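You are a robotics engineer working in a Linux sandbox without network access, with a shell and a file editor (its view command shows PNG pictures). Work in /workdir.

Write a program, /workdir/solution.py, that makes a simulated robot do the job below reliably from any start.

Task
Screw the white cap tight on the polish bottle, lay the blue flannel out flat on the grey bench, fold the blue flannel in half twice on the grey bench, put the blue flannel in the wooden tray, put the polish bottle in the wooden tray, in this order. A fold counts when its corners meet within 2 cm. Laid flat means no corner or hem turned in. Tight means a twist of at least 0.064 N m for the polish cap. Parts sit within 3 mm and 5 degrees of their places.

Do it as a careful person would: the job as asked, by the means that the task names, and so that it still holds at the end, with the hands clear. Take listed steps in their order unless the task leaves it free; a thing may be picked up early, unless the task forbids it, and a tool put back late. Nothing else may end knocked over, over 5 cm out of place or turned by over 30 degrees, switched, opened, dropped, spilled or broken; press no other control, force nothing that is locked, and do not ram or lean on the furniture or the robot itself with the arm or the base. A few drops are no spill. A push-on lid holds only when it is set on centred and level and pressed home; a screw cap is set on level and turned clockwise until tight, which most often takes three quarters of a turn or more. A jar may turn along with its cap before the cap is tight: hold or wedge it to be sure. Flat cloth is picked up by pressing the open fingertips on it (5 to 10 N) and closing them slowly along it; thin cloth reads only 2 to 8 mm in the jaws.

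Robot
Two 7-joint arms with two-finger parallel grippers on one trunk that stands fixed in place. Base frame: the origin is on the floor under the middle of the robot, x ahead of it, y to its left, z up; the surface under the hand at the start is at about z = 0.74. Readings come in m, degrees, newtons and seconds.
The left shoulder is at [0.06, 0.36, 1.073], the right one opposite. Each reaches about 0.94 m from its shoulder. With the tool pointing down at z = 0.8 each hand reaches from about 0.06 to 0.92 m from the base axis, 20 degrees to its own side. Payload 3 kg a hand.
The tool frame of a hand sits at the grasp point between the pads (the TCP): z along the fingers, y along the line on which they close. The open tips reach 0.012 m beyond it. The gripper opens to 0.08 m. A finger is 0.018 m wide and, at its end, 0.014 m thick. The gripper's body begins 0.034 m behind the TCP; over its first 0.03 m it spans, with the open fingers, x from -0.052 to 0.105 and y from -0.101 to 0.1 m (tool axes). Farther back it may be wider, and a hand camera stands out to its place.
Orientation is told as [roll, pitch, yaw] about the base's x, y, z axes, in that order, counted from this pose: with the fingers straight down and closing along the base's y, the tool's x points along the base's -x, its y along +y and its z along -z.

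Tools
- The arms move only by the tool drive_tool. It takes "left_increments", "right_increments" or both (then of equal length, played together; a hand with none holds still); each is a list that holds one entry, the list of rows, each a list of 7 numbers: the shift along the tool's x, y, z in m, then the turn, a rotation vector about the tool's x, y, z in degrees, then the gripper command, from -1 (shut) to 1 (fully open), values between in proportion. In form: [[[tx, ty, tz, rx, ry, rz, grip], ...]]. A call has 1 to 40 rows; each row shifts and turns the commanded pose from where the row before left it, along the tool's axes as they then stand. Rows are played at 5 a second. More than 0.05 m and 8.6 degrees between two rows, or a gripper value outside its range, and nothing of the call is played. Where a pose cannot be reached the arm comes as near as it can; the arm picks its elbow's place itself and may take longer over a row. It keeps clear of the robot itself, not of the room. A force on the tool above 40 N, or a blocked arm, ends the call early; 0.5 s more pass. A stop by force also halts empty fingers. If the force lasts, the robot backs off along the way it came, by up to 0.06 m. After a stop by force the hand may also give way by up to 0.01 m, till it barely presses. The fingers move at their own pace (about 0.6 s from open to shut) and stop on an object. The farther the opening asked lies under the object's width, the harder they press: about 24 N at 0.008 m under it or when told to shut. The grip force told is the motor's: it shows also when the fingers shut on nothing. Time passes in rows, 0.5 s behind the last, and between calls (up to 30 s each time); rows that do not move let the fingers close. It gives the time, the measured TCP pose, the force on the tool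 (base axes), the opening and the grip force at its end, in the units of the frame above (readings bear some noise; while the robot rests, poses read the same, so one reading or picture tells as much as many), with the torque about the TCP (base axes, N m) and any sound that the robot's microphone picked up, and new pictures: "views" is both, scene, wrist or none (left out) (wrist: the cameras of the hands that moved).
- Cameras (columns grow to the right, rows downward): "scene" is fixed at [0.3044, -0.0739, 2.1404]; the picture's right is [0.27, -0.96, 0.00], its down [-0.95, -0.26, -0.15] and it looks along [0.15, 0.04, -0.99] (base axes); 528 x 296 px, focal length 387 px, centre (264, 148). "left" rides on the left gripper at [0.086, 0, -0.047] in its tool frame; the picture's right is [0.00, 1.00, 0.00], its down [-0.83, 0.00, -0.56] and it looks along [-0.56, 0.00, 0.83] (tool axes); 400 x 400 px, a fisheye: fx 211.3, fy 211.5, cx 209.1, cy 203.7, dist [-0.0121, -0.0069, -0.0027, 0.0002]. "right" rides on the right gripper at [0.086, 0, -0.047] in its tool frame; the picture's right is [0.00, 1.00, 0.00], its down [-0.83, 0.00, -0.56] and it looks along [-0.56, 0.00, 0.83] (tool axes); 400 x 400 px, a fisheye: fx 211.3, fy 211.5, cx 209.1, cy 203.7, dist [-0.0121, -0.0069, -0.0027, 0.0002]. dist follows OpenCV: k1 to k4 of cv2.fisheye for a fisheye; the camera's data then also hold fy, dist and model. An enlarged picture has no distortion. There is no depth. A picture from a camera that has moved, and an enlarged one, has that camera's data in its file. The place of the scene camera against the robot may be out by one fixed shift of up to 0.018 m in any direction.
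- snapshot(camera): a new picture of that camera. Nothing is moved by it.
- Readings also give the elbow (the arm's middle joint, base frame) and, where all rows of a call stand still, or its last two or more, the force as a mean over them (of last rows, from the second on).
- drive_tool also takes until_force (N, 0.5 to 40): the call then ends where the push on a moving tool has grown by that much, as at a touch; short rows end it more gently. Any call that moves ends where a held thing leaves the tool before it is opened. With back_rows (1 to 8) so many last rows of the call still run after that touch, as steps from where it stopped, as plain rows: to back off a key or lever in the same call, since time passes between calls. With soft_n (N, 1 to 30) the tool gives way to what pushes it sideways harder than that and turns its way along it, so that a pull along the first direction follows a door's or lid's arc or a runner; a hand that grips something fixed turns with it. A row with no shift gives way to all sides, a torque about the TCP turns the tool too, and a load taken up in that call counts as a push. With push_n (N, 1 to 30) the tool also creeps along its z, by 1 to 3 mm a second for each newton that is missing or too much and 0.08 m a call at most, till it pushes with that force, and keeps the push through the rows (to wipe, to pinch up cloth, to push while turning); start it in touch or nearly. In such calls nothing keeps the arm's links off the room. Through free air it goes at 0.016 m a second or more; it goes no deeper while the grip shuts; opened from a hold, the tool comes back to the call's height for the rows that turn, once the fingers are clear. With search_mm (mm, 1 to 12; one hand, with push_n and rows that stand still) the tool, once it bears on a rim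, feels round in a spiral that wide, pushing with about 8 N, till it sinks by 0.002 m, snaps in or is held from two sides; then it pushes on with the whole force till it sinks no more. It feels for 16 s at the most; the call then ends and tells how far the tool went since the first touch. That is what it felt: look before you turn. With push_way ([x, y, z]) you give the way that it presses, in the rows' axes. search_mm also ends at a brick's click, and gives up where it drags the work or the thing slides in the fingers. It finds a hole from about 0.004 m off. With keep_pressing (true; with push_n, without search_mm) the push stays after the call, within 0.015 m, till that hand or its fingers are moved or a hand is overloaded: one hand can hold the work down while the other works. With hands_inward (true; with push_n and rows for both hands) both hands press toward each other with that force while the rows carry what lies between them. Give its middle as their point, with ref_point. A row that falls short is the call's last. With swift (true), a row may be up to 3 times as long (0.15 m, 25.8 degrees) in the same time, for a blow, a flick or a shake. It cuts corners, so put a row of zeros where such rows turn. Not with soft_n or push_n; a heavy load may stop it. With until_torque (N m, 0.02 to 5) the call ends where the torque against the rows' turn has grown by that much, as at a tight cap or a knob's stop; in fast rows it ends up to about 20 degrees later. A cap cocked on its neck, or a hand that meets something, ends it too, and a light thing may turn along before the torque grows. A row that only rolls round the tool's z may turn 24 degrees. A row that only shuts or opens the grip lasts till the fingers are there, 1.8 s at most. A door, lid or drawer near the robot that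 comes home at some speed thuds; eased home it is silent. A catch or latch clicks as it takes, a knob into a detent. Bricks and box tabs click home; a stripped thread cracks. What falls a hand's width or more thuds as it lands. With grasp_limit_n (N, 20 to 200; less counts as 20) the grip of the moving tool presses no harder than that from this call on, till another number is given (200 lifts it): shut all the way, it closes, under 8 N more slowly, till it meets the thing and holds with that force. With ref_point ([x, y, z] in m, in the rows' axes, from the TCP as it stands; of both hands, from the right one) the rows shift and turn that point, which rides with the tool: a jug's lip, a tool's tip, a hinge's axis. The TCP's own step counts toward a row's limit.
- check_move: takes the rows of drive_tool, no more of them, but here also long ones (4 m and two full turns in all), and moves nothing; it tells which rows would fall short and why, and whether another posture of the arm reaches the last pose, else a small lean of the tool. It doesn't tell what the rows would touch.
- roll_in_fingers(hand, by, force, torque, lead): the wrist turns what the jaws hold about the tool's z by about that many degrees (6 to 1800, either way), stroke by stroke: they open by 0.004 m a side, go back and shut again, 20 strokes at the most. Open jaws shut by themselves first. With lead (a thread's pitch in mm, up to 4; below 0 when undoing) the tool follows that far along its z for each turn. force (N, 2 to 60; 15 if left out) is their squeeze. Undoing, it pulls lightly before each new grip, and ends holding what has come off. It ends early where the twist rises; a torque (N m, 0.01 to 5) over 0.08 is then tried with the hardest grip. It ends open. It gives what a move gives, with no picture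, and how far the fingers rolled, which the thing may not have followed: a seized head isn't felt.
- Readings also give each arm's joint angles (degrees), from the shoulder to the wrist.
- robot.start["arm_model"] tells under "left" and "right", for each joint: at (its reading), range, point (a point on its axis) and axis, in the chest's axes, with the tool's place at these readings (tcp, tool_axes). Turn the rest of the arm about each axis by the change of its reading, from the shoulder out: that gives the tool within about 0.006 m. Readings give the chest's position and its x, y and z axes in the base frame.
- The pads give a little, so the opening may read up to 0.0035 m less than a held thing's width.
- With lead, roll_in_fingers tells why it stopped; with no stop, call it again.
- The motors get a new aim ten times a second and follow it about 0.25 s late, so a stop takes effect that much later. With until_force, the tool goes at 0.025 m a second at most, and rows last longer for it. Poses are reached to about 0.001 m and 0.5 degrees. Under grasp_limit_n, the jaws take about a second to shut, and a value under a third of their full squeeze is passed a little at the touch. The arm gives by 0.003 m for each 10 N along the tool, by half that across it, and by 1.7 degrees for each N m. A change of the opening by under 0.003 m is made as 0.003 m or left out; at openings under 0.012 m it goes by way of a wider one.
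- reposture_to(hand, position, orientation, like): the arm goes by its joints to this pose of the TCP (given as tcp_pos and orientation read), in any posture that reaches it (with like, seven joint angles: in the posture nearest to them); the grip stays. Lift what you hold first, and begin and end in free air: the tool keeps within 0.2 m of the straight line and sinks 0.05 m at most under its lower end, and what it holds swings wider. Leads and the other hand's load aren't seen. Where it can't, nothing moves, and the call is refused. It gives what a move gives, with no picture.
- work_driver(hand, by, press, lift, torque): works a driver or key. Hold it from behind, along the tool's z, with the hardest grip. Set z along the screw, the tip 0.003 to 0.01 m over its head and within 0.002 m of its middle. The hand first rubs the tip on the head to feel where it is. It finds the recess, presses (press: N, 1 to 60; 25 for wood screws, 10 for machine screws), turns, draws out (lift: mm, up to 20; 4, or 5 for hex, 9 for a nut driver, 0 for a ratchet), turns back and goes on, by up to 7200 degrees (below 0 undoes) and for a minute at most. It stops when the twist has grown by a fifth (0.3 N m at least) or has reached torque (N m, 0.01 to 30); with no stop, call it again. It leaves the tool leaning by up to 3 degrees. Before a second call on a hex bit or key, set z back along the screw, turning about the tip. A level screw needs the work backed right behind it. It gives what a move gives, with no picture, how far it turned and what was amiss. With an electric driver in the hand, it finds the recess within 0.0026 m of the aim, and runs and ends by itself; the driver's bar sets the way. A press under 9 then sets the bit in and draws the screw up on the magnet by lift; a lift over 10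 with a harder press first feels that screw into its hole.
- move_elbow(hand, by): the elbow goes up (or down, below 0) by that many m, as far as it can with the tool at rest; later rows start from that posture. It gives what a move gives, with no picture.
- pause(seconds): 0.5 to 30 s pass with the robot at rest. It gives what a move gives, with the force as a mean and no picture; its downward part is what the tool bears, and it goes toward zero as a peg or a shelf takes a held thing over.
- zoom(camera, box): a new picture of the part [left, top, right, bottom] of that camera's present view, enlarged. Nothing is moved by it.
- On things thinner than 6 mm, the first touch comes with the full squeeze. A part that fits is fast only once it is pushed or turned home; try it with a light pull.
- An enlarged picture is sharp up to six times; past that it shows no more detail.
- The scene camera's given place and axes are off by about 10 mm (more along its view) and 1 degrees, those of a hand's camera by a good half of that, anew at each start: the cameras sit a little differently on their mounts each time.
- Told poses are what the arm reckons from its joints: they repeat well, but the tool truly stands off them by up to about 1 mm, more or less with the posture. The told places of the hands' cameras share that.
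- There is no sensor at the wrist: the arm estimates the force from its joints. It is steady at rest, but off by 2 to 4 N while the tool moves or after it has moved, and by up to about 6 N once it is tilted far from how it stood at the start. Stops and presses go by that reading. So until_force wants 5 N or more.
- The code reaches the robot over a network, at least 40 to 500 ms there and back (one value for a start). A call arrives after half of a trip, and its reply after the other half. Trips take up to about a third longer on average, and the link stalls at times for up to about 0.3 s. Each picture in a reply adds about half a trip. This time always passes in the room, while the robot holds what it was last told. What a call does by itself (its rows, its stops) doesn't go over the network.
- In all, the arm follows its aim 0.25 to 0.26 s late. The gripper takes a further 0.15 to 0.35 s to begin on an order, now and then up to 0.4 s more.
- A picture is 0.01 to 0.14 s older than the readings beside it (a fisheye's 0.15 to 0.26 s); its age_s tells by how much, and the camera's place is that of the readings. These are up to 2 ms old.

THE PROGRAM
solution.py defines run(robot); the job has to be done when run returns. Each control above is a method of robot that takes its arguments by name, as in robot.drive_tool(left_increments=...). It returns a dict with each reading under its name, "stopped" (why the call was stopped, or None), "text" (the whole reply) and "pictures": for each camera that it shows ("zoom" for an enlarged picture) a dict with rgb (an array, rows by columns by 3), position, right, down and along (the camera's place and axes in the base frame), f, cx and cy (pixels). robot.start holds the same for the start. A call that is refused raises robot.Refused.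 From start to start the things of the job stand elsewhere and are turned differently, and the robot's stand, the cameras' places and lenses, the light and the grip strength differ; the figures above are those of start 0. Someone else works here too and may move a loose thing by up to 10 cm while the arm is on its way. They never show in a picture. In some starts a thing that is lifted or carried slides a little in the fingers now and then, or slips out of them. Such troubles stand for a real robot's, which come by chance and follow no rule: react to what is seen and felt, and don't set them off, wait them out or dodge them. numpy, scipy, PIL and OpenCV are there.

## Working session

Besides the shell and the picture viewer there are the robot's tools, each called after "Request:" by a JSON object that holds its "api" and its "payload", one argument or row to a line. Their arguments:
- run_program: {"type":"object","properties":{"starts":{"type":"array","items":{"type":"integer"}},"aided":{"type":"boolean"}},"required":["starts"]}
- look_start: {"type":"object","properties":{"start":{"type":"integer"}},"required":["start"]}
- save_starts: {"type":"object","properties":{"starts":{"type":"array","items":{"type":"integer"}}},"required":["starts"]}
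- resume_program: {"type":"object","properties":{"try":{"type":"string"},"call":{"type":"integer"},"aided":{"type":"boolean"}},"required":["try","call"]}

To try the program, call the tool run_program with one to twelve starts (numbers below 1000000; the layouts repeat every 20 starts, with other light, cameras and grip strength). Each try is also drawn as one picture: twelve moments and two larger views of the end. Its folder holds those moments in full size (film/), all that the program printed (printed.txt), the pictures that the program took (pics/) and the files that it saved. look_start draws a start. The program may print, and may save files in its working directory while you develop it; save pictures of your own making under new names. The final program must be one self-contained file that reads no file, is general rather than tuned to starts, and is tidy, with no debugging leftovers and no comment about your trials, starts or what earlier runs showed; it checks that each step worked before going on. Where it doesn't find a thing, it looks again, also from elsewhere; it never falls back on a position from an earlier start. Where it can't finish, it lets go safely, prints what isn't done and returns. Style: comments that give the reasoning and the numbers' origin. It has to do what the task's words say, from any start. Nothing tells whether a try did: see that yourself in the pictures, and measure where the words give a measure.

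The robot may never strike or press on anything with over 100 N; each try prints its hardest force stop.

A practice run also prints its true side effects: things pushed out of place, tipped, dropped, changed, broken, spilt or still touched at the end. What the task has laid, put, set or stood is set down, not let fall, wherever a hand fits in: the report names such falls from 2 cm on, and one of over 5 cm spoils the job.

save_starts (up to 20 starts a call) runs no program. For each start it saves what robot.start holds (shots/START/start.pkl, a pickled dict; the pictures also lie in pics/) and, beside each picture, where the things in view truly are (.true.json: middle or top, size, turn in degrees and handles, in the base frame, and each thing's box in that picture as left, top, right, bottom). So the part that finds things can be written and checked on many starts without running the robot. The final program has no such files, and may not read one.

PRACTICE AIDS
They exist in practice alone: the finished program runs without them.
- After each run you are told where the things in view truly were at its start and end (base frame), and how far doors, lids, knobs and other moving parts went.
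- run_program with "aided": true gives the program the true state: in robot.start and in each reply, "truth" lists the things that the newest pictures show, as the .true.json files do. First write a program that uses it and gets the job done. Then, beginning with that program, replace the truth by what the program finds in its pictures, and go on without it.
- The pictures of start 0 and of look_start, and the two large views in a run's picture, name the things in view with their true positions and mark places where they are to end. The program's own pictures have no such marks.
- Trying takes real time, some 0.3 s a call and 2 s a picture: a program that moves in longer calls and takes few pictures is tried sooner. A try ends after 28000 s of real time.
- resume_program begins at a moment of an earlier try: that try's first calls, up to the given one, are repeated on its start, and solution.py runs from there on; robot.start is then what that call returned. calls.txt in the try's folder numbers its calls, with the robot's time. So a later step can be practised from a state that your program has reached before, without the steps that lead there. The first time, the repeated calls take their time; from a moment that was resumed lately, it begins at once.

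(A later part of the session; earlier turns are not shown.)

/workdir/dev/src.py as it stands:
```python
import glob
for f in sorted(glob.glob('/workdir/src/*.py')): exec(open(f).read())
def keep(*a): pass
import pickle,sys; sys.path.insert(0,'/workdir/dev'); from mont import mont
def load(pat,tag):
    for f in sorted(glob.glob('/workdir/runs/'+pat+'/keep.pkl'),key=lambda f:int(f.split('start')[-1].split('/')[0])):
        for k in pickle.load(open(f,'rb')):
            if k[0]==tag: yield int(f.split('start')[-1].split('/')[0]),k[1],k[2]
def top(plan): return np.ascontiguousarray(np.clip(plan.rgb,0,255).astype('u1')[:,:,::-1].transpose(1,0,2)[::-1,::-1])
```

```bash
cd /workdir; cat src/e_bottle.py; cat dev/box.py; cat dev/exp086.py
```

```text
# ---------------------------------------------------------------- the bottle

CAP_GRIP = 0.015                # TCP over the ground for taking the cap: the tips stay 0.003 m off it
SEATED = NECK + 0.005           # TCP height when the cap so held sits on the thread; it screws down 0.005 m
BODY_GRIP = 0.079               # TCP over the bottle's foot: the pads under its shoulder, the palm over its cap
EYE = 0.045                     # TCP over the cap and over the neck for a last look: the same, so errors cancel


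class Bottle:
    def __init__(self, arms, eyes, site, flannel):
        self.arms, self.eyes, self.site, self.flannel = arms, eyes, site, flannel
        self.xy = self.cap = self.lie = None
        self.capped, self.pushes = False, 0
        for hand, picture in site.pictures.items():
            view = picture, eyes.white[hand], np.array([site.front + 0.14, site.tray.middle[1]]), 0.33
            self.xy = self.bottle_in(*view) if self.xy is None else self.xy
            self.cap = self.cap_in(*view) if self.cap is None else self.cap

    def ground(self, xy):
        return FLOOR if self.site.tray.outside(xy) < 0 else BENCH

    # Each finder takes a picture and the square to search in it, and returns a place or None.

    def bottle_in(self, picture, white, middle, half):
        return next((xy for capped in (self.capped, not self.capped)
                     for xy in find_bottles(picture, white, middle, half, capped, self.ground(middle))), None)

    def cap_in(self, picture, white, middle, half):
        """Also notes how the cap lies."""
        caps = [cap for cap in find_caps(picture, white, middle, half) if cap.xy[0] > self.site.front]
        self.lie = min(caps, key=lambda cap: abs(cap.sides[1] - 2 * CAP_RADIUS), default=None)
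        return self.lie and self.lie.xy

    def cap_top_in(self, picture, white, middle, _):
        tops = white_discs(picture, white, middle, 0.03, self.ground(middle) + CAP_HEIGHT, CAP_RADIUS)
        return tops[0] if tops else None

    def search(self, finder, guess):
        """Looks from above where a thing was last, then all along the bench's front and into the tray."""
        site = self.site
        places = [np.array([site.front + x, site.tray.middle[1] + y])
                  for x, y in ((0.12, 0), (0.12, -0.2), (0.12, 0.2), (0.12, -0.4), (0.36, 0), (0.36, -0.3))]
        if guess is not None:
            places = [guess] + sorted(places, key=lambda xy: np.linalg.norm(xy - guess))
        for xy in places:
            hand = handier(xy)
            picture = self.eyes.survey(hand, xy, 0.12, 0, height=1.04)
            found = finder(picture, self.eyes.white[hand], xy, 0.2)
            keep('search', picture, self.eyes.white[hand], xy, found)  # DEV
            if found is not None:
                return found
        return None

    def look_down(self, hand, finder, xy, yaw):
        """A thing's place as seen from straight above it, or None."""
        for _ in range(3):
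            picture = self.eyes.survey(hand, xy, 0, yaw, height=0.93)
            seen = finder(picture, self.eyes.white[hand], xy, 0.075)
            keep('down', picture, self.eyes.white[hand], xy, seen, finder.__name__)  # DEV
            if seen is None or np.linalg.norm(seen - xy) < 0.015:
                break
            xy = seen
        return seen

    def home_in(self, hand, finder, q):
        """Brings the hand to pose q and then right over the thing that it sees there, which may
        have been moved meanwhile. Returns the thing's place, or None."""
        arms = self.arms
        arms.must({hand: [moved(arms.pose[hand], z=max(CLEAR, arms.pose[hand][2])), moved(q, z=max(CLEAR, q[2]))]}, turn=8.4)
        for _ in range(4):
            arms.must({hand: [q]}, look=True, **({"until_force": 8} if q[2] < CLEAR else {}))
            picture, white = self.eyes.picture(hand), self.eyes.white[hand]
            xy = finder(picture, white, q[:2], 0.06)
            keep('home', picture, white, q, xy, finder.__name__)  # DEV
            if xy is None or np.linalg.norm(xy - q[:2]) < 0.005:
                return xy
            q = moved(q, xy - q[:2])
        return None

    def look_at(self, hand):
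        seen = self.look_down(hand, self.bottle_in, self.xy, bearing(outward(hand, self.xy)))
        if seen is None:
            raise Failed("the bottle is not where it was")
        self.xy = seen

    def locate(self):
        self.xy = self.search(self.bottle_in, self.xy)
        if self.xy is None:
            raise Failed("the bottle is not to be seen")

    def release(self, hand, opening):
        """Takes the load off, since the arm would spring down by as much as it gives, and opens."""
        arms = self.arms
        push = max(0, arms.reply[hand + "_contact_force"][2])
        arms.go({hand: [moved(arms.pose[hand], up=0.0003 * push), None]})
        arms.go({hand: [(None, opening)]})

    def check_width(self, hand, width):
        if not -0.0035 < self.arms.width[hand] - width < 0.002:
            raise Failed("the jaws do not hold what they should")

    def free_yaw(self, hand, xy):
        """The yaw at which the gripper keeps off the bottle and its fingers off the tray's rim."""
        def cost(yaw):
            ahead, aside = (self.xy - xy) @ np.c_[heading(yaw), heading(yaw + 90)]
            body = min(max(abs(ahead) - 0.035, abs(aside) - 0.1), max(abs(ahead + 0.03) - 0.08, abs(aside) - 0.035))
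            rim = np.abs(self.site.tray.outside(xy + np.outer([-0.03, 0.03], heading(yaw + 90)))).min()
            return max(0, 0.045 - body) + max(0, 0.018 - rim) + abs(yaw - straight) * 1e-5

        straight = bearing(outward(hand, xy))
        return min((straight + off for off in range(-180, 181, 10) if yaw_fits(hand, xy, straight + off)), key=cost)

    def find_cap(self):
        """Looks straight down on the cap. Returns the hand that does so."""
        for _ in range(5):
            if self.cap is not None:
                hand = handier(self.cap, self.xy)
                seen = self.look_down(hand, self.cap_in, self.cap, self.free_yaw(hand, self.cap))
                if seen is not None:
                    self.cap = seen
                    return hand
            self.cap = self.search(self.cap_in, self.xy if self.cap is None else self.cap)
            if self.cap is None and self.pushes < 2:
                self.pushes += 1
                self.flannel.push_aside()
            elif self.cap is None:
                break
        self.capped = True      # the bottle is the one place left to try
        raise Failed("the cap is not to be seen")

    def grip_cap(self, hand, q):
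        arms = self.arms
        arms.must({hand: [moved(q, up=0.025)]})
        arms.must({hand: [q]}, step=0.005, until_force=6)
        arms.must({hand: [(None, 0.0)]})

    def put_cap(self, hand, lean):
        """Sets the cap down in the tray, where it cannot roll off and the hand has room to lean."""
        arms, tray = self.arms, self.site.tray
        self.cap = tray.at(-0.045, 0)
        q = pose(self.cap, FLOOR + 0.017 + lean * 0.00008, bearing(tray.along) - 180 * SIDE[hand], lean * tray.along)
        arms.must({hand: [moved(arms.pose[hand], z=CLEAR), moved(q, z=CLEAR, lean=(0, 0)), moved(q, up=0.02)]}, turn=8.4)
        arms.go({hand: [q]}, step=0.004, until_force=6)
        arms.must({hand: [(None, arms.width[hand] + 0.01)] * 4})
        arms.must({hand: [moved(q, up=0.04), moved(q, z=CLEAR, lean=(0, 0))]}, turn=8.4)

    def tip_over(self, hand):
        """Tips a cap that lies on its side or open end up onto its next face, which takes up to 62
        degrees. The gripper's body lets the hand lean 22 toward its camera and 50 away from it."""
        arms, tray, axis = self.arms, self.site.tray, self.lie.axis
        q = pose(self.cap, self.ground(self.cap) + CAP_GRIP, self.free_yaw(hand, self.cap))
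        if np.linalg.norm(self.cap - tray.at(-0.045, 0)) < 0.05:
            back = bearing(tray.along) - 180 * SIDE[hand]
            yaw = back if axis is None else back + wrap(2 * (axis - back)) / 2
            yaw = yaw if yaw_fits(hand, q, yaw) else yaw + 180 * SIDE[hand]
            q = moved(q, up=0.002, yaw=yaw, lean=22 * heading(yaw))
        arms.must({hand: [(moved(q, z=CLEAR), 0.046)]}, turn=8.4)
        self.grip_cap(hand, q)
        if arms.width[hand] < CAP_HEIGHT - 0.004:
            raise Failed("the cap is not in the jaws")
        self.put_cap(hand, 50)
        things('tipped')  # DEV

    def take_cap(self):
        """Returns the hand that holds it, open end down."""
        arms = self.arms
        for _ in range(8):
            hand = self.find_cap()
            print('# lie', _r(1000 * self.lie.sides, 1), self.lie.upright, self.lie.axis, TRUTH.get('polish cap'))  # DEV
            if np.linalg.norm(self.cap - self.xy) < 0.085:      # the gripper's body would meet the bottle
                self.move(max((self.before_tray(y) for y in (-0.08, 0.085)), key=lambda xy: np.linalg.norm(xy - self.cap)))
            elif self.lie.upright:
                break
            else:
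                self.tip_over(hand)
        else:
            raise Failed("the cap does not stand upright")
        yaw, ground = self.free_yaw(hand, self.cap), self.ground(self.cap)
        arms.must({hand: [(None, 0.046)]})
        xy = self.home_in(hand, self.cap_top_in, pose(self.cap, ground + CAP_HEIGHT + EYE, yaw))
        if xy is None:
            raise Failed("the cap is not where it was")
        self.grip_cap(hand, pose(xy, ground + CAP_GRIP, yaw))
        self.check_width(hand, 2 * CAP_RADIUS)
        arms.must({hand: [pose(xy, NECK + EYE, yaw)]}, step=0.03)
        self.cap = xy
        return hand

    def set_cap(self, hand):
        """The cap clears the neck by 0.001 m; where it bears on the rim, it is tried farther and
        farther aside, on a lattice whose points leave no more than that between them."""
        arms = self.arms
        # the wrist stays as it was over the cap, so that the arm's own errors cancel too
        twist = arms.pose[hand][3] - bearing(outward(hand, self.cap))
        lattice = sorted(((i + j % 2 / 2, 0.87 * j) for i in range(-2, 3) for j in range(-2, 3)),
                         key=lambda p: np.hypot(p[0], 1.1 * p[1]))[:19]
        for _ in range(3):
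            yaw = bearing(outward(hand, self.xy)) + twist
            xy = self.home_in(hand, self.bottle_in, pose(self.xy, NECK + EYE, yaw))
            self.check_width(hand, 2 * CAP_RADIUS)
            if xy is None:
                xy = self.bottle_in(self.eyes.survey(hand, self.xy, 0.12, height=1.04), self.eyes.white[hand], self.xy, 0.2)
                self.xy = self.xy if xy is None else xy
                continue
            for ahead, aside in 0.0018 * np.array(lattice):
                self.xy = xy + ahead * heading(yaw) + aside * heading(yaw + 90)
                q = pose(self.xy, SEATED + 0.013, yaw)
                arms.must({hand: [moved(arms.pose[hand], z=max(q[2], arms.pose[hand][2])), moved(q, up=0.002), q]}, step=0.01)
                touched = not arms.go({hand: [moved(q, up=-0.019)]}, step=0.002, until_force=5)
                things('set')  # DEV
                self.check_width(hand, 2 * CAP_RADIUS)
                if not touched:
                    break
                if arms.pose[hand][2] < SEATED + 0.003:
                    self.capped = True
                    return
            arms.must({hand: [moved(arms.pose[hand], z=NECK + EYE)]})
        self.put_cap(hand, 0)
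        raise Failed("the cap does not go on the bottle's neck")

    def turn_cap(self, hand):
        """Turns the cap clockwise while pressing the bottle onto the bench. It takes a turn and a half
        to its stop; then the bottle turns along, against a friction of 26 N x 0.3 x 0.014 m = 0.11 N m."""
        arms = self.arms
        yaw = bearing(outward(hand, self.xy)) + 150 - 45 * SIDE[hand]       # from here the wrist has 290 degrees
        strokes = [(12, 290), (12, 270), (20, 150), (26, 45)]
        if arms.opening[hand] == 0:
            strokes.insert(0, (12, np.clip(arms.pose[hand][3] - yaw + 290, 8, 120)))
        for push, angle in strokes:
            if arms.opening[hand] > 0:
                arms.must({hand: [pose(self.xy, max(arms.pose[hand][2], SEATED - 0.002), arms.pose[hand][3])]})
                arms.must({hand: [moved(arms.pose[hand], yaw=yaw)]}, turn=20)
                arms.must({hand: [pose(self.xy, SEATED - 0.003, yaw), (None, 0.0)]})
            self.check_width(hand, 2 * CAP_RADIUS)
            here = arms.pose[hand]
            arms.must({hand: [None] * int(push / 4) + [moved(here, yaw=here[3] - angle)]},
                      turn=min(20, angle / 8), push_n=push)
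            things('turned')  # DEV
            self.xy = arms.pose[hand][:2]
            self.release(hand, 0.04)

    def cap_height(self, hand):
        """Feels how far the top stands over that of a cap that is screwed down; a bare neck gives -0.005."""
        arms = self.arms
        self.look_at(hand)
        q = pose(self.xy, CAPPED + TIPS + 0.015, arms.pose[hand][3])
        arms.must({hand: [(moved(q, up=0.02), 0.0), q, None]})
        arms.go({hand: [moved(q, up=-0.025)]}, step=0.002, until_force=5)
        height = arms.pose[hand][2] - TIPS - CAPPED
        print('# cap height', height)  # DEV
        arms.must({hand: [q, (None, 0.04)]})
        return height

    def let_go(self):
        """Sets down what a hand still holds, and lifts both hands clear."""
        arms = self.arms
        for hand in HANDS:
            if arms.opening[hand] < 0.002 and arms.width[hand] > 0.01:
                arms.go({hand: [moved(arms.pose[hand], z=BENCH + CAP_GRIP)]}, until_force=5)
                self.release(hand, min(0.08, arms.width[hand] + 0.02))
            if arms.pose[hand][2] < CLEAR:
                arms.go({hand: [moved(arms.pose[hand], z=CLEAR + 0.02)]})

    def close(self):
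        """Screws the cap on tight."""
        lost = self.xy is None
        for _ in range(10):
            try:
                if lost:
                    self.locate()
                if self.capped:
                    hand = handier(self.xy)
                    self.capped = self.cap_height(hand) > -0.0025
                if not self.capped:
                    hand = self.take_cap()
                    self.set_cap(hand)
                self.turn_cap(hand)
                if abs(self.cap_height(hand)) < 0.0017:
                    return
            except Failed as trouble:
                print('# trouble', trouble); things('trouble')  # DEV
                self.let_go()
                lost = True
        raise Failed("the cap is not screwed on")

    def carry(self, hand, spot):
        arms = self.arms
        # it is taken with the lean that the far end of its way needs, so that it stays upright
        far = max(self.xy, spot, key=lambda xy: np.linalg.norm(xy - SHOULDER[hand][:2]))
        q = reaching(hand, pose(far, BENCH + BODY_GRIP, bearing(outward(hand, far))), 25)
        if q is None:
            raise Failed("the bottle's place is out of reach")
        start, end = (moved(q, xy - far, z=self.ground(xy) + BODY_GRIP) for xy in (self.xy, spot))
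        arms.must({hand: [(moved(start, z=CAPPED + EYE), 0.07), moved(start, z=CAPPED + 0.03)]})
        arms.must({hand: [start]}, until_force=6)
        arms.must({hand: [(None, 0.0)]})
        self.check_width(hand, 2 * BOTTLE_RADIUS)
        over = RIM + BODY_GRIP + 0.017
        arms.must({hand: [moved(start, z=over), moved(end, z=over), moved(end, up=0.02)]}, step=0.02)
        self.xy = spot
        arms.go({hand: [moved(end, up=-0.008)]}, step=0.003, until_force=5)
        self.release(hand, 0.07)
        things('moved')  # DEV

    def move(self, spot):
        """Stands the bottle on a spot."""
        for _ in range(6):
            try:
                hand = handier(self.xy, spot)
                self.look_at(hand)
                if np.linalg.norm(self.xy - spot) < 0.012:
                    return
                self.carry(hand, spot)
            except Failed as trouble:
                print('# trouble', trouble); things('trouble')  # DEV
                self.let_go()
                self.locate()
        raise Failed("the bottle could not be moved")

    def before_tray(self, across):
        """A spot on the free strip between the tray and the bench's edge."""
        near = self.site.tray.at(-TRAY[0] / 2, across)
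        return np.array([(self.site.front + near[0]) / 2, near[1]])

    def stand_aside(self):
        """The left gripper needs 0.19 m beside the flannel."""
        if self.xy[1] < self.site.left + 0.19:
            self.move(np.maximum(self.before_tray(0.085), (0, self.site.left + 0.22)))

    def into_tray(self, outline):
        """Stands it between the flannel, whose outline is given, and the tray's far end."""
        self.site.look_at_tray()
        tray = self.site.tray
        last = TRAY[0] / 2 - 0.005 - BOTTLE_RADIUS
        first = min(last, tray.local(outline)[:, 0].max() + BOTTLE_RADIUS)
        self.move(tray.at(min(first + 0.025, (first + last) / 2), 0.05))
def sandbox(robot,log):
    """log: the 'cal' line (and the '# mount' error) of the try that is resumed"""
    robot=Spy(robot); arms=Arms(robot); eyes=Eyes(arms)
    eyes.error={LEFT:np.array(log[0])*1e-3,RIGHT:np.array(log[1])*1e-3}; eyes.white={LEFT:np.array(log[2]),RIGHT:np.array(log[3])}
    s=Site.__new__(Site); s.eyes=eyes; s.pictures={}; s.front=log[4]; s.tray=Tray(log[5],log[6]); s.left=s.tray.right-0.02
    return arms,eyes,s,Flannel(arms,eyes,s)
L290=([-1.0,2.9,-3.3,3.3,-1.0,-3.9],[-9.3,-3.0,4.7,2.4,-3.3,0.5],[0.0132,-0.0419],[-0.0011,-0.0221],0.26,(0.544,-0.04),-3)
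def report(F,tag):
    sheet=Sheet(F.look()); cloth(tag); print('# sheet', _r([sheet.length, sheet.width, sheet.dent]), _r(sheet.gaps), _r(sheet.corners)); return sheet
L960=([-2.9,4.6,-1.2,0.7,-0.8,-2.7],[3.4,-3.6,0.0,-1.0,-3.1,-4.1],[0.015,-0.0435],[-0.0188,-0.030],0.311,(0.634,-0.013),-12.65)
L961=([3.7,0.4,-2.3,-7.6,0.1,5.3],[1.7,1.4,-1.2,2.3,-5.6,9.4],[0.1119,-0.1136],[0.0421,-0.0911],0.313,(0.621,0.022),2.38)
L1005=([5.8, 3.9, -4.1, 0.7, 0.0, -2.1],[-5.9, -2.6, 1.7, -1.2, -8.8, 6.6],[-0.012,-0.0001],[-0.0855,0.0139],0.262,(0.633,0.151),-0.03)
L1019=([2.6, 1.8, -4.1, -3.6, -0.5, 1.9],[4.1, 4.7, -6.0, -5.7, 6.4, -8.0],[0.0887,-0.0848],[0.0531,-0.0484],0.362,(0.62,-0.02),-1.14)
def overbend(F,sheet,a=0.013,w=(0.030,0.016,0.034),side=0.014):
    arms=F.arms
    way=-heading(F.creases[1]+wrap(4*(bearing(sheet.ahead)-F.creases[1]))/4); ahead=heading(F.creases[0]+wrap(4*(bearing(sheet.ahead)-F.creases[0]))/4)
    c=max(sheet.corners,key=lambda p:p@(way-ahead))
    q=pose(c-(a+w[0]/2)*way+side*ahead,0.86,bearing(ahead))
    arms.must({RIGHT:[(moved(arms.pose[RIGHT],z=CLEAR),w[0]),q]},look=True)
    c2=F.square_corner(RIGHT,c,-way,ahead)
    F.press(RIGHT,moved(q,c2-c,z=0.775)); cloth('pressed')
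    F.stroke(RIGHT,np.zeros(2),w[1],5); cloth('bent')
    F.stroke(RIGHT,np.zeros(2),w[2],5); cloth('unbent')
    arms.must({RIGHT:[moved(arms.pose[RIGHT],z=0.86)]},look=True); cloth('lifted')
VAR={86:dict(bend=1,tray=1)}
def run(robot):
    arms,eyes,site,F=sandbox(robot,globals().get('L%d'%START,L1005)); n=RUN()
    F.middle,F.radius=np.array([site.front+0.11,site.left-0.19]),0.21
    V.update(VAR.get(n,VAR[86])); print('# variant',VAR.get(n))
    try:
        sheet=report(F,'fold_once')
        F.fold_again(sheet)
        sheet=report(F,'fold_again')
        if V.get('bend'):
            overbend(F,sheet,**V.get('bendargs',{})); sheet=report(F,'bent')
        if V.get('tray'): F.into_tray(sheet)
    except Failed as e: print('FAILED',e)
```

```bash
cd /workdir; grep -n -E "passed its limit|# trouble|# sheet|cal " runs/087_start1026/log.txt | cut -c1-260 | head -70; cat dev/lk.py
```

```text
10:cal {'left': [3.0, 4.4, 2.4, 2.9, 1.2, -3.9], 'right': [-1.0, 1.6, 8.3, -3.7, 1.9, 1.6]} {'left': array([-0.04991293,  0.00681591], dtype=float32), 'right': array([-0.05104208,  0.00859356], dtype=float32)} site 0.261 -0.21480709525885575 [0.503, -0.063] 5.
16:# trouble the cap is not where it was
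90:# sheet [0.191, 0.168, 0.022] [0.009, 0.045, 0.013, 0.017] [175.0, 131.0, 177.0, 174.0] [[0.438, -0.3], [0.301, -0.478], [0.596, -0.459], [0.523, -0.295]]
108:# sheet [0.219, 0.187, 0.026] [0.026, 0.029, 0.011, 0.028] [143.0, 135.0, 107.0, 136.0] [[0.331, -0.36], [0.37, -0.501], [0.603, -0.352], [0.408, -0.199]]
132:110 hang_and_lay:983 t248+1.2(4) r[0.249, -0.433, 1.128][-8, -8, 135] w2.2 F[0, 14, 1] q[-20, -66, -8, 159, 4, 92, -158] stopped in row 3 (left hand): the force on the tool passed its limit at 44 N (the readings are from after the  
146:# sheet [0.376, 0.234, 0.026] [0.003, 0.007, 0.024, 0.018] [183.0, 123.0, 104.0, 176.0] [[0.314, -0.235], [0.273, -0.41], [0.683, -0.5], [0.655, -0.205]]
154:# sheet [0.375, 0.233, 0.021] [0.005, 0.007, 0.02, 0.025] [176.0, 119.0, 92.0, 177.0] [[0.31, -0.252], [0.271, -0.425], [0.677, -0.501], [0.654, -0.207]]
193:# sheet [0.264, 0.39, 0.005] [0.012, 0.004, 0.005, 0.006] [150.0, 99.0, 105.0, 118.0] [[0.404, -0.184], [0.285, -0.564], [0.59, -0.648], [0.603, -0.252]]
201:# sheet [0.265, 0.386, 0.005] [0.013, 0.005, 0.006, 0.003] [126.0, 93.0, 108.0, 108.0] [[0.395, -0.196], [0.278, -0.565], [0.586, -0.65], [0.599, -0.254]]
262:# sheet [0.375, 0.299, 0.043] [0.006, 0.001, 0.06, 0.025] [164.0, 120.0, 163.0, 141.0] [[0.375, -0.187], [0.295, -0.493], [0.657, -0.582], [0.733, -0.311]]
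264:222 press:799 t497+1.6(4) r[0.374, -0.218, 0.779][0, 0, 24] w0.0 F[1, 3, 6] q[-62, -58, 109, 155, 92, 54, -57] stopped in row 4 (right hand): the force on the tool passed its limit at 40 N (the readings are from after the 
265:# trouble stopped in row 4 (right hand): the force on the tool passed its limit at 40 N (the readings are from after the stop); the commanded pose is now the measured one
269:# sheet [0.375, 0.298, 0.042] [0.01, 0.001, 0.058, 0.024] [102.0, 117.0, 155.0, 140.0] [[0.371, -0.193], [0.288, -0.497], [0.65, -0.586], [0.727, -0.316]]
271:227 press:799 t506+1.6(4) r[0.374, -0.217, 0.779][0, 0, 24] w0.0 F[-2, 0, 5] q[-62, -58, 109, 155, 93, 54, -57] stopped in row 4 (right hand): the force on the tool passed its limit at 40 N (the readings are from after the 
272:# trouble stopped in row 4 (right hand): the force on the tool passed its limit at 40 N (the readings are from after the stop); the commanded pose is now the measured one
276:# sheet [0.374, 0.298, 0.042] [0.01, 0.001, 0.058, 0.023] [95.0, 114.0, 154.0, 137.0] [[0.372, -0.194], [0.288, -0.496], [0.651, -0.587], [0.727, -0.316]]
278:232 press:799 t515+1.7(3) r[0.376, -0.217, 0.779][0, 0, 24] w0.0 F[0, 1, 4] q[-62, -59, 109, 155, 92, 54, -57] stopped in row 4 (right hand): the force on the tool passed its limit at 40 N (the readings are from after the 
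279:# trouble stopped in row 4 (right hand): the force on the tool passed its limit at 40 N (the readings are from after the stop); the commanded pose is now the measured one
283:# sheet [0.374, 0.298, 0.042] [0.009, 0.002, 0.058, 0.024] [106.0, 110.0, 151.0, 136.0] [[0.373, -0.194], [0.288, -0.496], [0.651, -0.587], [0.727, -0.316]]
285:237 press:799 t525+1.6(4) r[0.376, -0.219, 0.779][0, 0, 24] w0.0 F[1, 0, 5] q[-62, -60, 109, 155, 92, 55, -57] stopped in row 4 (right hand): the force on the tool passed its limit at 40 N (the readings are from after the 
286:# trouble stopped in row 4 (right hand): the force on the tool passed its limit at 40 N (the readings are from after the stop); the commanded pose is now the measured one
290:# sheet [0.374, 0.298, 0.041] [0.01, 0.001, 0.057, 0.024] [99.0, 111.0, 154.0, 134.0] [[0.373, -0.193], [0.287, -0.497], [0.65, -0.586], [0.727, -0.316]]
292:242 press:799 t534+1.6(4) r[0.377, -0.218, 0.779][0, 0, 24] w0.0 F[0, 0, 4] q[-62, -60, 108, 155, 93, 56, -57] stopped in row 4 (right hand): the force on the tool passed its limit at 40 N (the readings are from after the 
293:# trouble stopped in row 4 (right hand): the force on the tool passed its limit at 40 N (the readings are from after the stop); the commanded pose is now the measured one
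297:# sheet [0.374, 0.298, 0.042] [0.01, 0.002, 0.058, 0.024] [100.0, 114.0, 154.0, 141.0] [[0.372, -0.194], [0.287, -0.496], [0.65, -0.587], [0.727, -0.316]]
299:247 press:799 t544+1.6(4) r[0.375, -0.219, 0.779][0, 0, 24] w0.0 F[-1, -3, 5] q[-61, -61, 108, 155, 93, 57, -57] stopped in row 4 (right hand): the force on the tool passed its limit at 40 N (the readings are from after the 
300:# trouble stopped in row 4 (right hand): the force on the tool passed its limit at 40 N (the readings are from after the stop); the commanded pose is now the measured one
304:# sheet [0.374, 0.298, 0.042] [0.01, 0.001, 0.058, 0.024] [102.0, 108.0, 150.0, 134.0] [[0.373, -0.194], [0.287, -0.497], [0.651, -0.586], [0.727, -0.316]]
306:252 press:799 t553+1.6(4) r[0.378, -0.219, 0.779][0, 0, 24] w0.0 F[0, 0, 7] q[-62, -62, 108, 155, 93, 58, -56] stopped in row 4 (right hand): the force on the tool passed its limit at 40 N (the readings are from after the 
307:# trouble stopped in row 4 (right hand): the force on the tool passed its limit at 40 N (the readings are from after the stop); the commanded pose is now the measured one
311:# sheet [0.374, 0.298, 0.042] [0.01, 0.002, 0.058, 0.024] [97.0, 110.0, 157.0, 134.0] [[0.373, -0.194], [0.287, -0.496], [0.651, -0.587], [0.727, -0.316]]
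313:257 press:799 t562+1.6(4) r[0.376, -0.218, 0.779][0, 0, 24] w0.0 F[0, 0, 6] q[-61, -63, 108, 155, 94, 59, -57] stopped in row 4 (right hand): the force on the tool passed its limit at 40 N (the readings are from after the 
314:# trouble stopped in row 4 (right hand): the force on the tool passed its limit at 40 N (the readings are from after the stop); the commanded pose is now the measured one
318:# sheet [0.374, 0.297, 0.042] [0.01, 0.002, 0.058, 0.023] [103.0, 111.0, 155.0, 137.0] [[0.373, -0.194], [0.287, -0.496], [0.651, -0.586], [0.727, -0.316]]
320:262 press:799 t571+1.6(4) r[0.376, -0.218, 0.779][0, 0, 24] w0.0 F[-1, 1, 5] q[-60, -64, 108, 155, 94, 59, -57] stopped in row 4 (right hand): the force on the tool passed its limit at 45 N (the readings are from after the 
321:# trouble stopped in row 4 (right hand): the force on the tool passed its limit at 45 N (the readings are from after the stop); the commanded pose is now the measured one
325:# sheet [0.374, 0.297, 0.041] [0.009, 0.002, 0.057, 0.024] [102.0, 110.0, 154.0, 131.0] [[0.373, -0.195], [0.287, -0.497], [0.651, -0.586], [0.727, -0.316]]
327:267 press:799 t580+1.6(4) r[0.376, -0.218, 0.779][0, 0, 24] w0.0 F[0, 0, 8] q[-60, -65, 108, 155, 95, 60, -57] stopped in row 4 (right hand): the force on the tool passed its limit at 40 N (the readings are from after the 
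328:# trouble stopped in row 4 (right hand): the force on the tool passed its limit at 40 N (the readings are from after the stop); the commanded pose is now the measured one
333:# sheet [0.374, 0.297, 0.041] [0.01, 0.002, 0.057, 0.024] [98.0, 112.0, 154.0, 138.0] [[0.373, -0.195], [0.287, -0.496], [0.65, -0.586], [0.727, -0.316]]
335:274 press:799 t592+1.7(4) r[0.378, -0.216, 0.779][0, 0, 24] w9.9 F[0, -1, 3] q[-6, 15, 20, 160, -42, 8, 31] stopped in row 4 (right hand): the force on the tool passed its limit at 52 N (the readings are from after the 
336:# trouble stopped in row 4 (right hand): the force on the tool passed its limit at 52 N (the readings are from after the stop); the commanded pose is now the measured one
341:# sheet [0.374, 0.298, 0.042] [0.023, 0.002, 0.058, 0.024] [109.0, 109.0, 152.0, 135.0] [[0.373, -0.194], [0.287, -0.496], [0.65, -0.587], [0.727, -0.316]]
# montage of the 'look' plans before the flannel is flat: python3 dev/lk.py PATTERN [cols] [size]
exec(open('/workdir/dev/src.py').read())
def looks(pat):
    for f in sorted(glob.glob('/workdir/runs/'+pat+'/keep.pkl'),key=lambda f:int(f.split('start')[-1].split('/')[0])):
        K=pickle.load(open(f,'rb'))+[('',)]
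        for k,n in zip(K,K[1:]):
            if k[0]=='look': yield int(f.split('start')[-1].split('/')[0]),k[1],k[2],n[1] if n[0]=='pair' else None
ims=[];L=[];size=int(sys.argv[3]) if len(sys.argv)>3 else 300
for pat in sys.argv[1].split(','):
  done=set()
  for s,(rgb,origin,outline),T,pair in looks(pat):
    f=T.get('blue flannel')
    if s in done or outline is None: continue
    if f and f['lies_open']>0.975: done.add(s)
    im=np.ascontiguousarray(rgb[:,:,::-1]); c=(outline.max(0)+outline.min(0))/2; o=c-0.27
    im=cv2.warpAffine(im,np.c_[np.eye(2),(origin-o)*1000],(540,540)); im=np.clip(im*1.3,0,255).astype('u1')
    im=np.ascontiguousarray(im.transpose(1,0,2)[::-1,::-1]); px=lambda p:(int(540-(p[1]-o[1])*1000),int(540-(p[0]-o[0])*1000))
    if f:
        for i,p in enumerate(f['own_corners']): cv2.circle(im,px(p),9,(0,0,255),2); cv2.putText(im,str(i),tuple(np.add(px(p),(8,-8)).tolist()),0,0.7,(0,0,255),2)
    for h in holds_on(outline,SHOULDER[LEFT][:2]): cv2.circle(im,px(h.tip),4,(0,255,0) if h.flaw<BLUNT else (0,255,255),-1)
    if pair: cv2.arrowedLine(im,px(pair[0]),px(pair[1]),(255,255,255),2,tipLength=0.04)
    ims.append(cv2.resize(im,(size,size),interpolation=cv2.INTER_AREA)); L.append('%d %.2f'%(s,f['lies_open'] if f else 0))
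mont(ims,'/workdir/dev/m.png',int(sys.argv[2]) if len(sys.argv)>2 else 5,1,L)
```

```bash
cd /workdir; cut -c1-200 runs/087_start1028/log.txt | grep -v -E "check" | sed -n 1,110p
```

```text
# variant 2 0
1 calibrate:683 t2+2.5(5) l[0.441, 0.22, 0.97][0, 0, 0] w79.9 F[0, 0, 0] q[4, -16, 16, 152, 7, 44, 15] r[0.44, -0.32, 0.97][0, 0, 0] w79.9 F[0, 1, 0] q[9, -20, -4, 156, -2, 44, 7]  
2 calibrate:683 t4+1.7(4) l[0.399, 0.15, 0.95][0, 0, 10] w79.9 F[1, 0, -1] q[8, -16, 24, 154, 10, 40, 34] r[0.4, -0.25, 0.95][0, 0, -10] w79.9 F[0, -1, -2] q[13, -22, 5, 162, 3, 40, 26]  
3 calibrate:683 t6+2.2(4) l[0.42, 0.17, 0.95][0, 0, -25] w79.9 F[1, -1, 0] q[11, -13, 17, 153, 6, 40, -2] r[0.42, -0.269, 0.95][0, 0, 25] w79.9 F[0, 2, -1] q[17, -19, -3, 159, -1, 40, -10]  
4 calibrate:683 t9+2.2(4) l[0.6, 0.25, 0.96][0, 0, -35] w79.9 F[1, 0, -2] q[3, 9, 9, 125, -2, 46, -22] r[0.6, -0.35, 0.96][0, 0, 35] w79.9 F[1, 1, -1] q[12, 7, -11, 128, 2, 45, -36]  
5 calibrate:683 t11+2.2(4) l[0.559, 0.15, 0.97][0, 0, -5] w79.9 F[0, 0, 0] q[11, 6, 12, 126, -2, 48, 19] r[0.56, -0.25, 0.97][0, 0, 5] w79.9 F[0, 0, -3] q[19, 2, -6, 133, 0, 46, 7]  
6 calibrate:683 t13+2.0(4) l[0.439, 0.15, 1.1][0, 0, 0] w79.9 F[0, 0, 0] q[14, -22, 14, 137, 5, 65, 24] r[0.44, -0.249, 1.1][0, 0, 0] w79.9 F[-1, 0, -1] q[21, -28, -4, 142, -2, 66, 18]  
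7 park:231 t16+3.2(3) r[0.38, -0.68, 1.0][0, 0, 0] w79.9 F[-1, 1, -2] q[2, -16, -47, 142, -15, 50, -33]  
8 survey:718 t18+2.4(3) l[0.631, 0.265, 1.115][0, 0, 0] w79.9 F[0, -1, -1] q[5, 4, 4, 108, 0, 69, 10]  
cal {'left': [-0.5, -2.5, 2.2, -0.8, 0.5, 1.7], 'right': [-1.3, 2.5, -1.8, -4.8, -0.7, 2.6]} {'left': array([ 0.00876379, -0.07177186], dtype=float32), 'right': array([-0.02058125, -0.04234457], dtype
9 park:231 t22+3.9(4) l[0.358, 0.619, 1.0][0, 0, 0] w79.9 F[0, 0, -1] q[-18, -23, -24, 152, -11, 50, -32]  
10 survey:718 t28+5.5(7) r[0.43, 0.233, 1.043][0, 0, 0] w79.9 F[0, 0, -1] q[44, 30, 18, 83, -9, 69, 64]  
11 survey:718 t30+1.7(3) r[0.409, 0.266, 1.04][0, 0, 0] w79.9 F[1, 2, -2] q[47, 34, 18, 77, -10, 71, 66]  
12 survey:718 t32+2.4(4) r[0.409, 0.065, 1.039][0, 0, 0] w79.9 F[0, 0, -1] q[34, 2, 17, 121, -1, 57, 52]  
13 park:231 t36+4.5(5) r[0.382, -0.68, 0.999][0, 0, 0] w79.9 F[0, 2, -3] q[4, -16, -49, 142, -15, 50, -33]  
14 survey:718 t40+3.6(5) l[0.649, 0.266, 1.04][0, 0, 0] w79.9 F[-1, 0, -1] q[6, 10, 4, 110, -1, 60, 10]  
15 survey:718 t43+2.6(4) l[0.566, 0.399, 0.931][0, 0, 4] w79.9 F[0, 0, -1] q[-2, 5, -3, 135, 0, 40, 0]  
16 survey:718 t45+2.0(3) l[0.505, 0.391, 1.04][0, 0, 0] w79.9 F[0, 0, 0] q[-2, -15, -2, 140, -1, 55, -4]  
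17 survey:718 t47+2.1(3) l[0.408, 0.466, 1.04][0, 0, 0] w79.9 F[2, -1, 0] q[-8, -31, -9, 154, -5, 57, -13]  
18 park:231 t49+2.4(3) l[0.361, 0.619, 1.001][0, 0, 0] w79.9 F[-1, 0, -1] q[-16, -23, -24, 152, -12, 50, -31]  
19 survey:718 t55+5.7(8) r[0.408, 0.265, 1.042][0, 0, 0] w79.9 F[0, 0, -2] q[47, 33, 19, 77, -11, 71, 66]  
20 park:231 t60+5.1(6) r[0.379, -0.68, 0.999][0, 0, 0] w79.9 F[0, 1, -2] q[3, -16, -48, 142, -15, 50, -34]  
21 survey:718 t64+4.3(6) l[0.648, 0.266, 1.04][0, 0, 0] w79.9 F[1, 0, -1] q[7, 10, 3, 111, -1, 60, 10]  
22 survey:718 t67+2.4(3) l[0.562, 0.397, 0.929][0, 0, 4] w79.9 F[-1, 0, 0] q[-1, 4, -3, 136, 1, 39, -1]  
23 survey:718 t69+2.0(3) l[0.5, 0.391, 1.04][0, 0, 0] w79.9 F[1, 0, -1] q[-1, -16, -3, 141, -1, 55, -3]  
24 survey:718 t71+2.1(3) l[0.409, 0.466, 1.041][0, 0, 0] w79.9 F[0, -2, 0] q[-7, -31, -10, 153, -6, 58, -12]  
25 park:231 t72+1.6(2) l[0.359, 0.62, 1.0][0, 0, 0] w79.9 F[0, -2, 0] q[-16, -23, -26, 152, -13, 50, -31]  
26 survey:718 t78+5.7(8) r[0.408, 0.265, 1.04][0, 0, 0] w79.9 F[1, 1, -1] q[47, 33, 19, 77, -11, 71, 66]  
27 park:231 t83+5.3(6) r[0.38, -0.681, 1.0][0, 0, 0] w79.9 F[1, 1, 0] q[2, -15, -46, 142, -14, 50, -35]  
28 survey:718 t87+3.5(5) l[0.648, 0.265, 1.041][0, 0, 0] w79.9 F[0, 0, -1] q[7, 10, 2, 111, 0, 60, 9]  
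29 survey:718 t90+3.6(5) l[0.481, 0.309, 0.93][0, 0, -85] w79.9 F[0, 0, 0] q[6, -8, 1, 151, 0, 36, -79]  
30 survey:718 t94+3.6(5) l[0.499, 0.395, 1.04][0, 0, 0] w79.9 F[0, 0, -1] q[-7, -16, 3, 141, 1, 56, -5]  
31 survey:718 t96+2.1(3) l[0.409, 0.465, 1.04][0, 0, 0] w79.9 F[0, -1, -1] q[-12, -31, -4, 154, -3, 57, -14]  
32 park:231 t98+1.7(2) l[0.36, 0.62, 1.001][0, 0, 0] w79.9 F[0, -2, 0] q[-21, -22, -20, 152, -9, 50, -34]  
33 survey:718 t104+5.7(7) r[0.408, 0.265, 1.04][0, 0, 0] w79.9 F[0, 1, -2] q[48, 33, 18, 77, -10, 71, 66]  
34 park:231 t109+5.3(6) r[0.38, -0.679, 1.0][0, 0, 0] w79.9 F[0, 2, -2] q[2, -16, -46, 142, -14, 50, -34]  
35 survey:718 t112+3.5(5) l[0.648, 0.264, 1.039][0, 0, 0] w79.9 F[0, -1, -2] q[2, 10, 8, 111, -2, 59, 10]  
36 survey:718 t116+3.6(5) l[0.482, 0.31, 0.931][0, 0, -86] w79.9 F[0, 0, 0] q[1, -7, 6, 151, 2, 37, -80]  
37 survey:718 t120+3.6(5) l[0.501, 0.394, 1.04][0, 0, 0] w79.9 F[0, 0, 0] q[-12, -16, 8, 141, 2, 55, -6]  
38 survey:718 t122+2.1(3) l[0.409, 0.465, 1.039][0, 0, 0] w79.9 F[1, 0, -1] q[-16, -31, 0, 154, 0, 57, -17]  
39 park:231 t124+2.4(3) l[0.361, 0.619, 1.0][0, 0, 0] w79.9 F[0, 0, -1] q[-26, -21, -15, 152, -7, 49, -35]  
40 survey:718 t130+5.8(7) r[0.408, 0.265, 1.041][0, 0, 0] w79.9 F[0, 2, 0] q[46, 34, 20, 77, -12, 71, 67]  
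41 park:231 t135+5.2(6) r[0.38, -0.679, 0.999][0, 0, 0] w79.9 F[1, 1, -3] q[0, -15, -45, 142, -14, 50, -35]  
42 survey:718 t139+3.7(5) l[0.65, 0.266, 1.039][0, 0, 0] w79.9 F[0, 0, 0] q[-2, 10, 12, 110, -2, 60, 11]  
# trouble the cap is not to be seen
T trouble cap [0.437, 0.051, 0.748] 0 bot [0.403, 0.234, 0.792] 0 rel 196.0
43 park:231 t142+3.0(3) l[0.359, 0.62, 1.002][0, 0, 0] w79.9 F[0, -1, -1] q[-28, -22, -13, 152, -7, 50, -36]  
44 survey:718 t147+5.6(7) r[0.427, 0.235, 1.041][0, 0, 0] w79.9 F[0, 1, -2] q[43, 30, 20, 83, -10, 69, 64]  
45 survey:718 t151+3.4(5) r[0.447, 0.308, 0.93][0, 0, 60] w79.9 F[2, 2, -1] q[45, 54, 25, 60, -21, 70, 9]  
46 cap_height:1691 t152+1.8(2) r[0.402, 0.235, 0.875][0, 0, 60] w0.0 F[1, 1, -2] q[38, 40, 26, 94, -22, 50, 13]  
47 cap_height:1692 t156+3.1(4) r[0.402, 0.236, 0.856][0, 0, 60] w0.0 F[1, 1, -1] q[39, 42, 26, 94, -22, 49, 13] stopped in row 13 (right hand): the force on the tool changed by as much as was asked; t
# cap height -0.0038000000000000256
48 cap_height:1695 t157+1.3(2) r[0.402, 0.235, 0.875][0, 0, 60] w40.0 F[0, 2, -2] q[38, 40, 26, 94, -22, 51, 13]  
49 park:231 t162+5.2(6) r[0.382, -0.681, 0.998][0, 0, 60] w40.0 F[0, 2, -2] q[-17, -11, -28, 142, -7, 49, -100]  
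50 survey:718 t166+4.3(6) l[0.483, 0.311, 0.93][0, 0, -85] w79.9 F[1, -1, 0] q[7, -7, 0, 151, 0, 36, -78]  
51 survey:718 t170+3.6(5) l[0.503, 0.396, 1.04][0, 0, 0] w79.9 F[0, -1, -1] q[-6, -16, 2, 141, 1, 55, -6]  
52 survey:718 t172+2.1(4) l[0.409, 0.466, 1.04][0, 0, 0] w79.9 F[0, -1, -1] q[-12, -31, -5, 154, -3, 57, -14]  
53 park:231 t174+1.7(2) l[0.359, 0.619, 0.999][0, 0, 0] w79.9 F[0, -1, -2] q[-21, -22, -21, 152, -10, 49, -33]  
54 survey:718 t180+5.8(8) r[0.411, 0.266, 1.038][0, 0, 0] w40.0 F[0, 2, -1] q[34, 39, 39, 76, -24, 74, 73]  
55 park:231 t185+5.2(6) r[0.381, -0.68, 0.996][0, 0, 0] w40.0 F[-1, 0, -2] q[-25, -11, -20, 142, -5, 48, -41]  
56 survey:718 t188+3.5(6) l[0.648, 0.265, 1.041][0, 0, 0] w79.9 F[1, 0, -2] q[3, 10, 7, 111, -1, 60, 10]  
57 survey:718 t192+3.7(6) l[0.48, 0.309, 0.93][0, 0, -85] w79.9 F[1, 0, 0] q[2, -7, 6, 151, 1, 36, -79]  
58 survey:718 t196+3.6(5) l[0.5, 0.395, 1.039][0, 0, 0] w79.9 F[2, 0, -2] q[-12, -16, 7, 141, 2, 55, -7]  
59 survey:718 t198+2.1(5) l[0.409, 0.465, 1.04][0, 0, 0] w79.9 F[1, -1, 1] q[-18, -31, 1, 154, 1, 57, -17]  
60 park:231 t199+1.6(2) l[0.36, 0.62, 1.0][0, 0, 0] w79.9 F[1, -1, -2] q[-27, -21, -14, 152, -6, 49, -36]  
61 survey:718 t205+5.8(8) r[0.41, 0.265, 1.043][0, 0, 0] w40.0 F[1, 1, -3] q[32, 39, 41, 76, -25, 74, 74]  
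62 park:231 t211+5.8(7) r[0.384, -0.68, 0.999][0, 0, 0] w40.0 F[1, 2, -2] q[-27, -11, -17, 141, -4, 49, -42]  
63 survey:718 t214+3.6(6) l[0.65, 0.266, 1.04][0, 0, 0] w79.9 F[0, 0, -1] q[-4, 10, 13, 110, -3, 60, 11]  
64 survey:718 t218+3.6(5) l[0.483, 0.31, 0.93][0, 0, -85] w79.9 F[0, 0, -1] q[-5, -7, 12, 150, 3, 37, -80]  
65 survey:718 t222+3.7(6) l[0.502, 0.395, 1.04][0, 0, 0] w79.9 F[1, 0, -1] q[-20, -16, 15, 141, 5, 56, -8]  
66 survey:718 t224+2.0(4) l[0.409, 0.465, 1.04][0, 0, 0] w79.9 F[0, 0, -2] q[-23, -31, 6, 154, 4, 57, -20]  
67 park:231 t225+1.6(2) l[0.36, 0.621, 1.001][0, 0, 0] w79.9 F[0, -1, -1] q[-32, -21, -9, 152, -4, 49, -38]  
68 survey:718 t232+6.6(9) r[0.409, 0.267, 1.038][0, 0, 0] w40.0 F[1, 2, -2] q[32, 40, 42, 76, -27, 75, 74]  
69 park:231 t237+5.2(6) r[0.382, -0.679, 0.998][0, 0, 0] w40.0 F[1, 4, -2] q[-29, -11, -16, 142, -4, 48, -42]  
70 survey:718 t241+3.5(5) l[0.648, 0.265, 1.041][0, 0, 0] w79.9 F[0, -1, 0] q[-11, 10, 21, 111, -4, 60, 12]  
71 survey:718 t244+3.7(5) l[0.483, 0.31, 0.93][0, 0, -85] w79.9 F[0, 0, 0] q[-11, -7, 19, 151, 3, 36, -80]  
72 survey:718 t248+3.6(6) l[0.501, 0.395, 1.04][0, 0, 0] w79.9 F[0, -2, -2] q[-26, -17, 21, 141, 7, 55, -11]  
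73 survey:718 t250+2.0(3) l[0.409, 0.465, 1.04][0, 0, 0] w79.9 F[1, -1, -1] q[-30, -31, 13, 154, 8, 58, -23]  
74 park:231 t252+1.7(2) l[0.36, 0.62, 1.0][0, 0, 0] w79.9 F[0, -1, -2] q[-39, -20, -2, 152, -1, 49, -40]  
75 survey:718 t257+5.7(8) r[0.41, 0.266, 1.042][0, 0, 0] w40.0 F[1, 2, -1] q[31, 40, 43, 75, -27, 75, 74]  
76 park:231 t263+5.2(6) r[0.38, -0.679, 0.998][0, 0, 0] w40.0 F[0, 3, -1] q[-31, -11, -14, 142, -3, 48, -42]  
77 survey:718 t266+3.6(8) l[0.649, 0.267, 1.041][0, 0, 0] w79.9 F[0, 0, -1] q[-18, 11, 28, 110, -6, 60, 13]  
78 survey:718 t270+3.7(7) l[0.48, 0.31, 0.93][0, 0, -85] w79.9 F[1, 1, -2] q[-18, -8, 25, 151, 6, 36, -82]  
79 survey:718 t273+3.5(7) l[0.498, 0.396, 1.04][0, 0, 0] w79.9 F[1, 0, -1] q[-36, -19, 30, 141, 11, 56, -13]  
80 survey:718 t276+2.1(5) l[0.409, 0.466, 1.04][0, 0, 0] w79.9 F[0, -1, -1] q[-36, -32, 19, 153, 12, 58, -26]  
81 park:231 t278+2.4(3) l[0.361, 0.619, 1.0][0, 0, 0] w79.9 F[0, 0, -1] q[-47, -21, 7, 152, 3, 49, -44]  
82 survey:718 t284+5.8(8) r[0.41, 0.265, 1.042][0, 0, 0] w40.0 F[1, 1, -2] q[29, 40, 45, 76, -28, 75, 75]  
83 park:231 t289+5.0(6) r[0.379, -0.679, 0.998][0, 0, 0] w40.0 F[1, 3, -1] q[-34, -11, -11, 142, -2, 48, -43]  
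84 survey:718 t293+4.3(7) l[0.649, 0.267, 1.041][0, 0, 0] w79.9 F[0, 0, -2] q[-25, 12, 36, 110, -8, 60, 15]  
# trouble the cap is not to be seen
T trouble cap [0.437, 0.051, 0.748] 0 bot [0.403, 0.234, 0.792] 0 rel 196.0
85 park:231 t297+3.6(4) l[0.362, 0.621, 1.0][0, 0, 0] w79.9 F[0, 1, -1] q[-48, -20, 8, 152, 4, 49, -43]  
86 survey:718 t302+5.6(8) r[0.429, 0.236, 1.042][0, 0, 0] w40.0 F[2, 1, -2] q[24, 37, 47, 81, -28, 73, 73]  
87 survey:718 t306+3.4(5) r[0.446, 0.308, 0.93][0, 0, 60] w40.0 F[0, 1, -2] q[35, 61, 47, 59, -41, 75, 16]  
88 cap_height:1691 t307+1.8(3) r[0.402, 0.236, 0.875][0, 0, 60] w0.0 F[1, 1, -2] q[20, 51, 50, 92, -44, 59, 24]  
89 cap_height:1692 t310+3.0(4) r[0.402, 0.236, 0.856][0, 0, 60] w0.0 F[2, 1, -2] q[21, 52, 49, 92, -45, 57, 25] stopped in row 13 (right hand): the force on the tool changed by as much as was asked; t
# cap height -0.0037000000000000366
90 cap_height:1695 t312+1.8(2) r[0.401, 0.236, 0.875][0, 0, 60] w40.0 F[1, 1, -3] q[21, 51, 50, 92, -44, 58, 24]  
91 park:231 t317+4.9(6) r[0.381, -0.681, 0.999][0, 0, 60] w40.0 F[0, 1, -1] q[-137, 66, 105, 136, -63, 82, -60]  
92 unwind:215 t323+6.2(7) r[0.381, -0.682, 0.999][0, 0, 60] w40.0 F[-1, 2, -2] q[-10, -12, -35, 142, -9, 49, -98]  
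93 survey:718 t328+4.3(7) l[0.479, 0.31, 0.93][0, 0, -85] w79.9 F[0, 0, -1] q[-14, -8, 21, 151, 5, 36, -82]  
94 survey:718 t331+3.6(5) l[0.5, 0.395, 1.04][0, 0, 0] w79.9 F[-1, 0, -1] q[-30, -18, 24, 141, 9, 56, -11]  
95 survey:718 t333+2.1(3) l[0.409, 0.466, 1.04][0, 0, 0] w79.9 F[0, 0, 0] q[-33, -32, 16, 154, 10, 58, -24]  
96 park:231 t335+1.6(2) l[0.36, 0.621, 1.0][0, 0, 0] w79.9 F[0, 0, -1] q[-42, -20, 1, 152, 1, 49, -42]  
97 survey:718 t341+5.8(8) r[0.406, 0.266, 1.041][0, 0, 0] w40.0 F[1, 0, -1] q[37, 36, 33, 77, -20, 73, 71]  
98 park:231 t346+5.2(6) r[0.381, -0.68, 0.996][0, 0, 0] w40.0 F[0, 0, -2] q[-18, -11, -27, 142, -7, 49, -40]  
99 survey:718 t349+3.5(5) l[0.649, 0.266, 1.04][0, 0, 0] w79.9 F[0, 0, 0] q[-20, 12, 31, 110, -7, 60, 14]  
100 survey:718 t353+3.7(5) l[0.48, 0.308, 0.93][0, 0, -85] w79.9 F[0, 1, -2] q[-24, -9, 32, 151, 8, 36, -84]  
101 survey:718 t357+3.7(5) l[0.5, 0.395, 1.04][0, 0, 0] w79.9 F[0, -1, -1] q[-39, -19, 33, 141, 13, 56, -14]  
102 survey:718 t359+2.1(4) l[0.409, 0.465, 1.04][0, 0, 0] w79.9 F[0, 0, 0] q[-39, -33, 22, 153, 14, 58, -28]  
```

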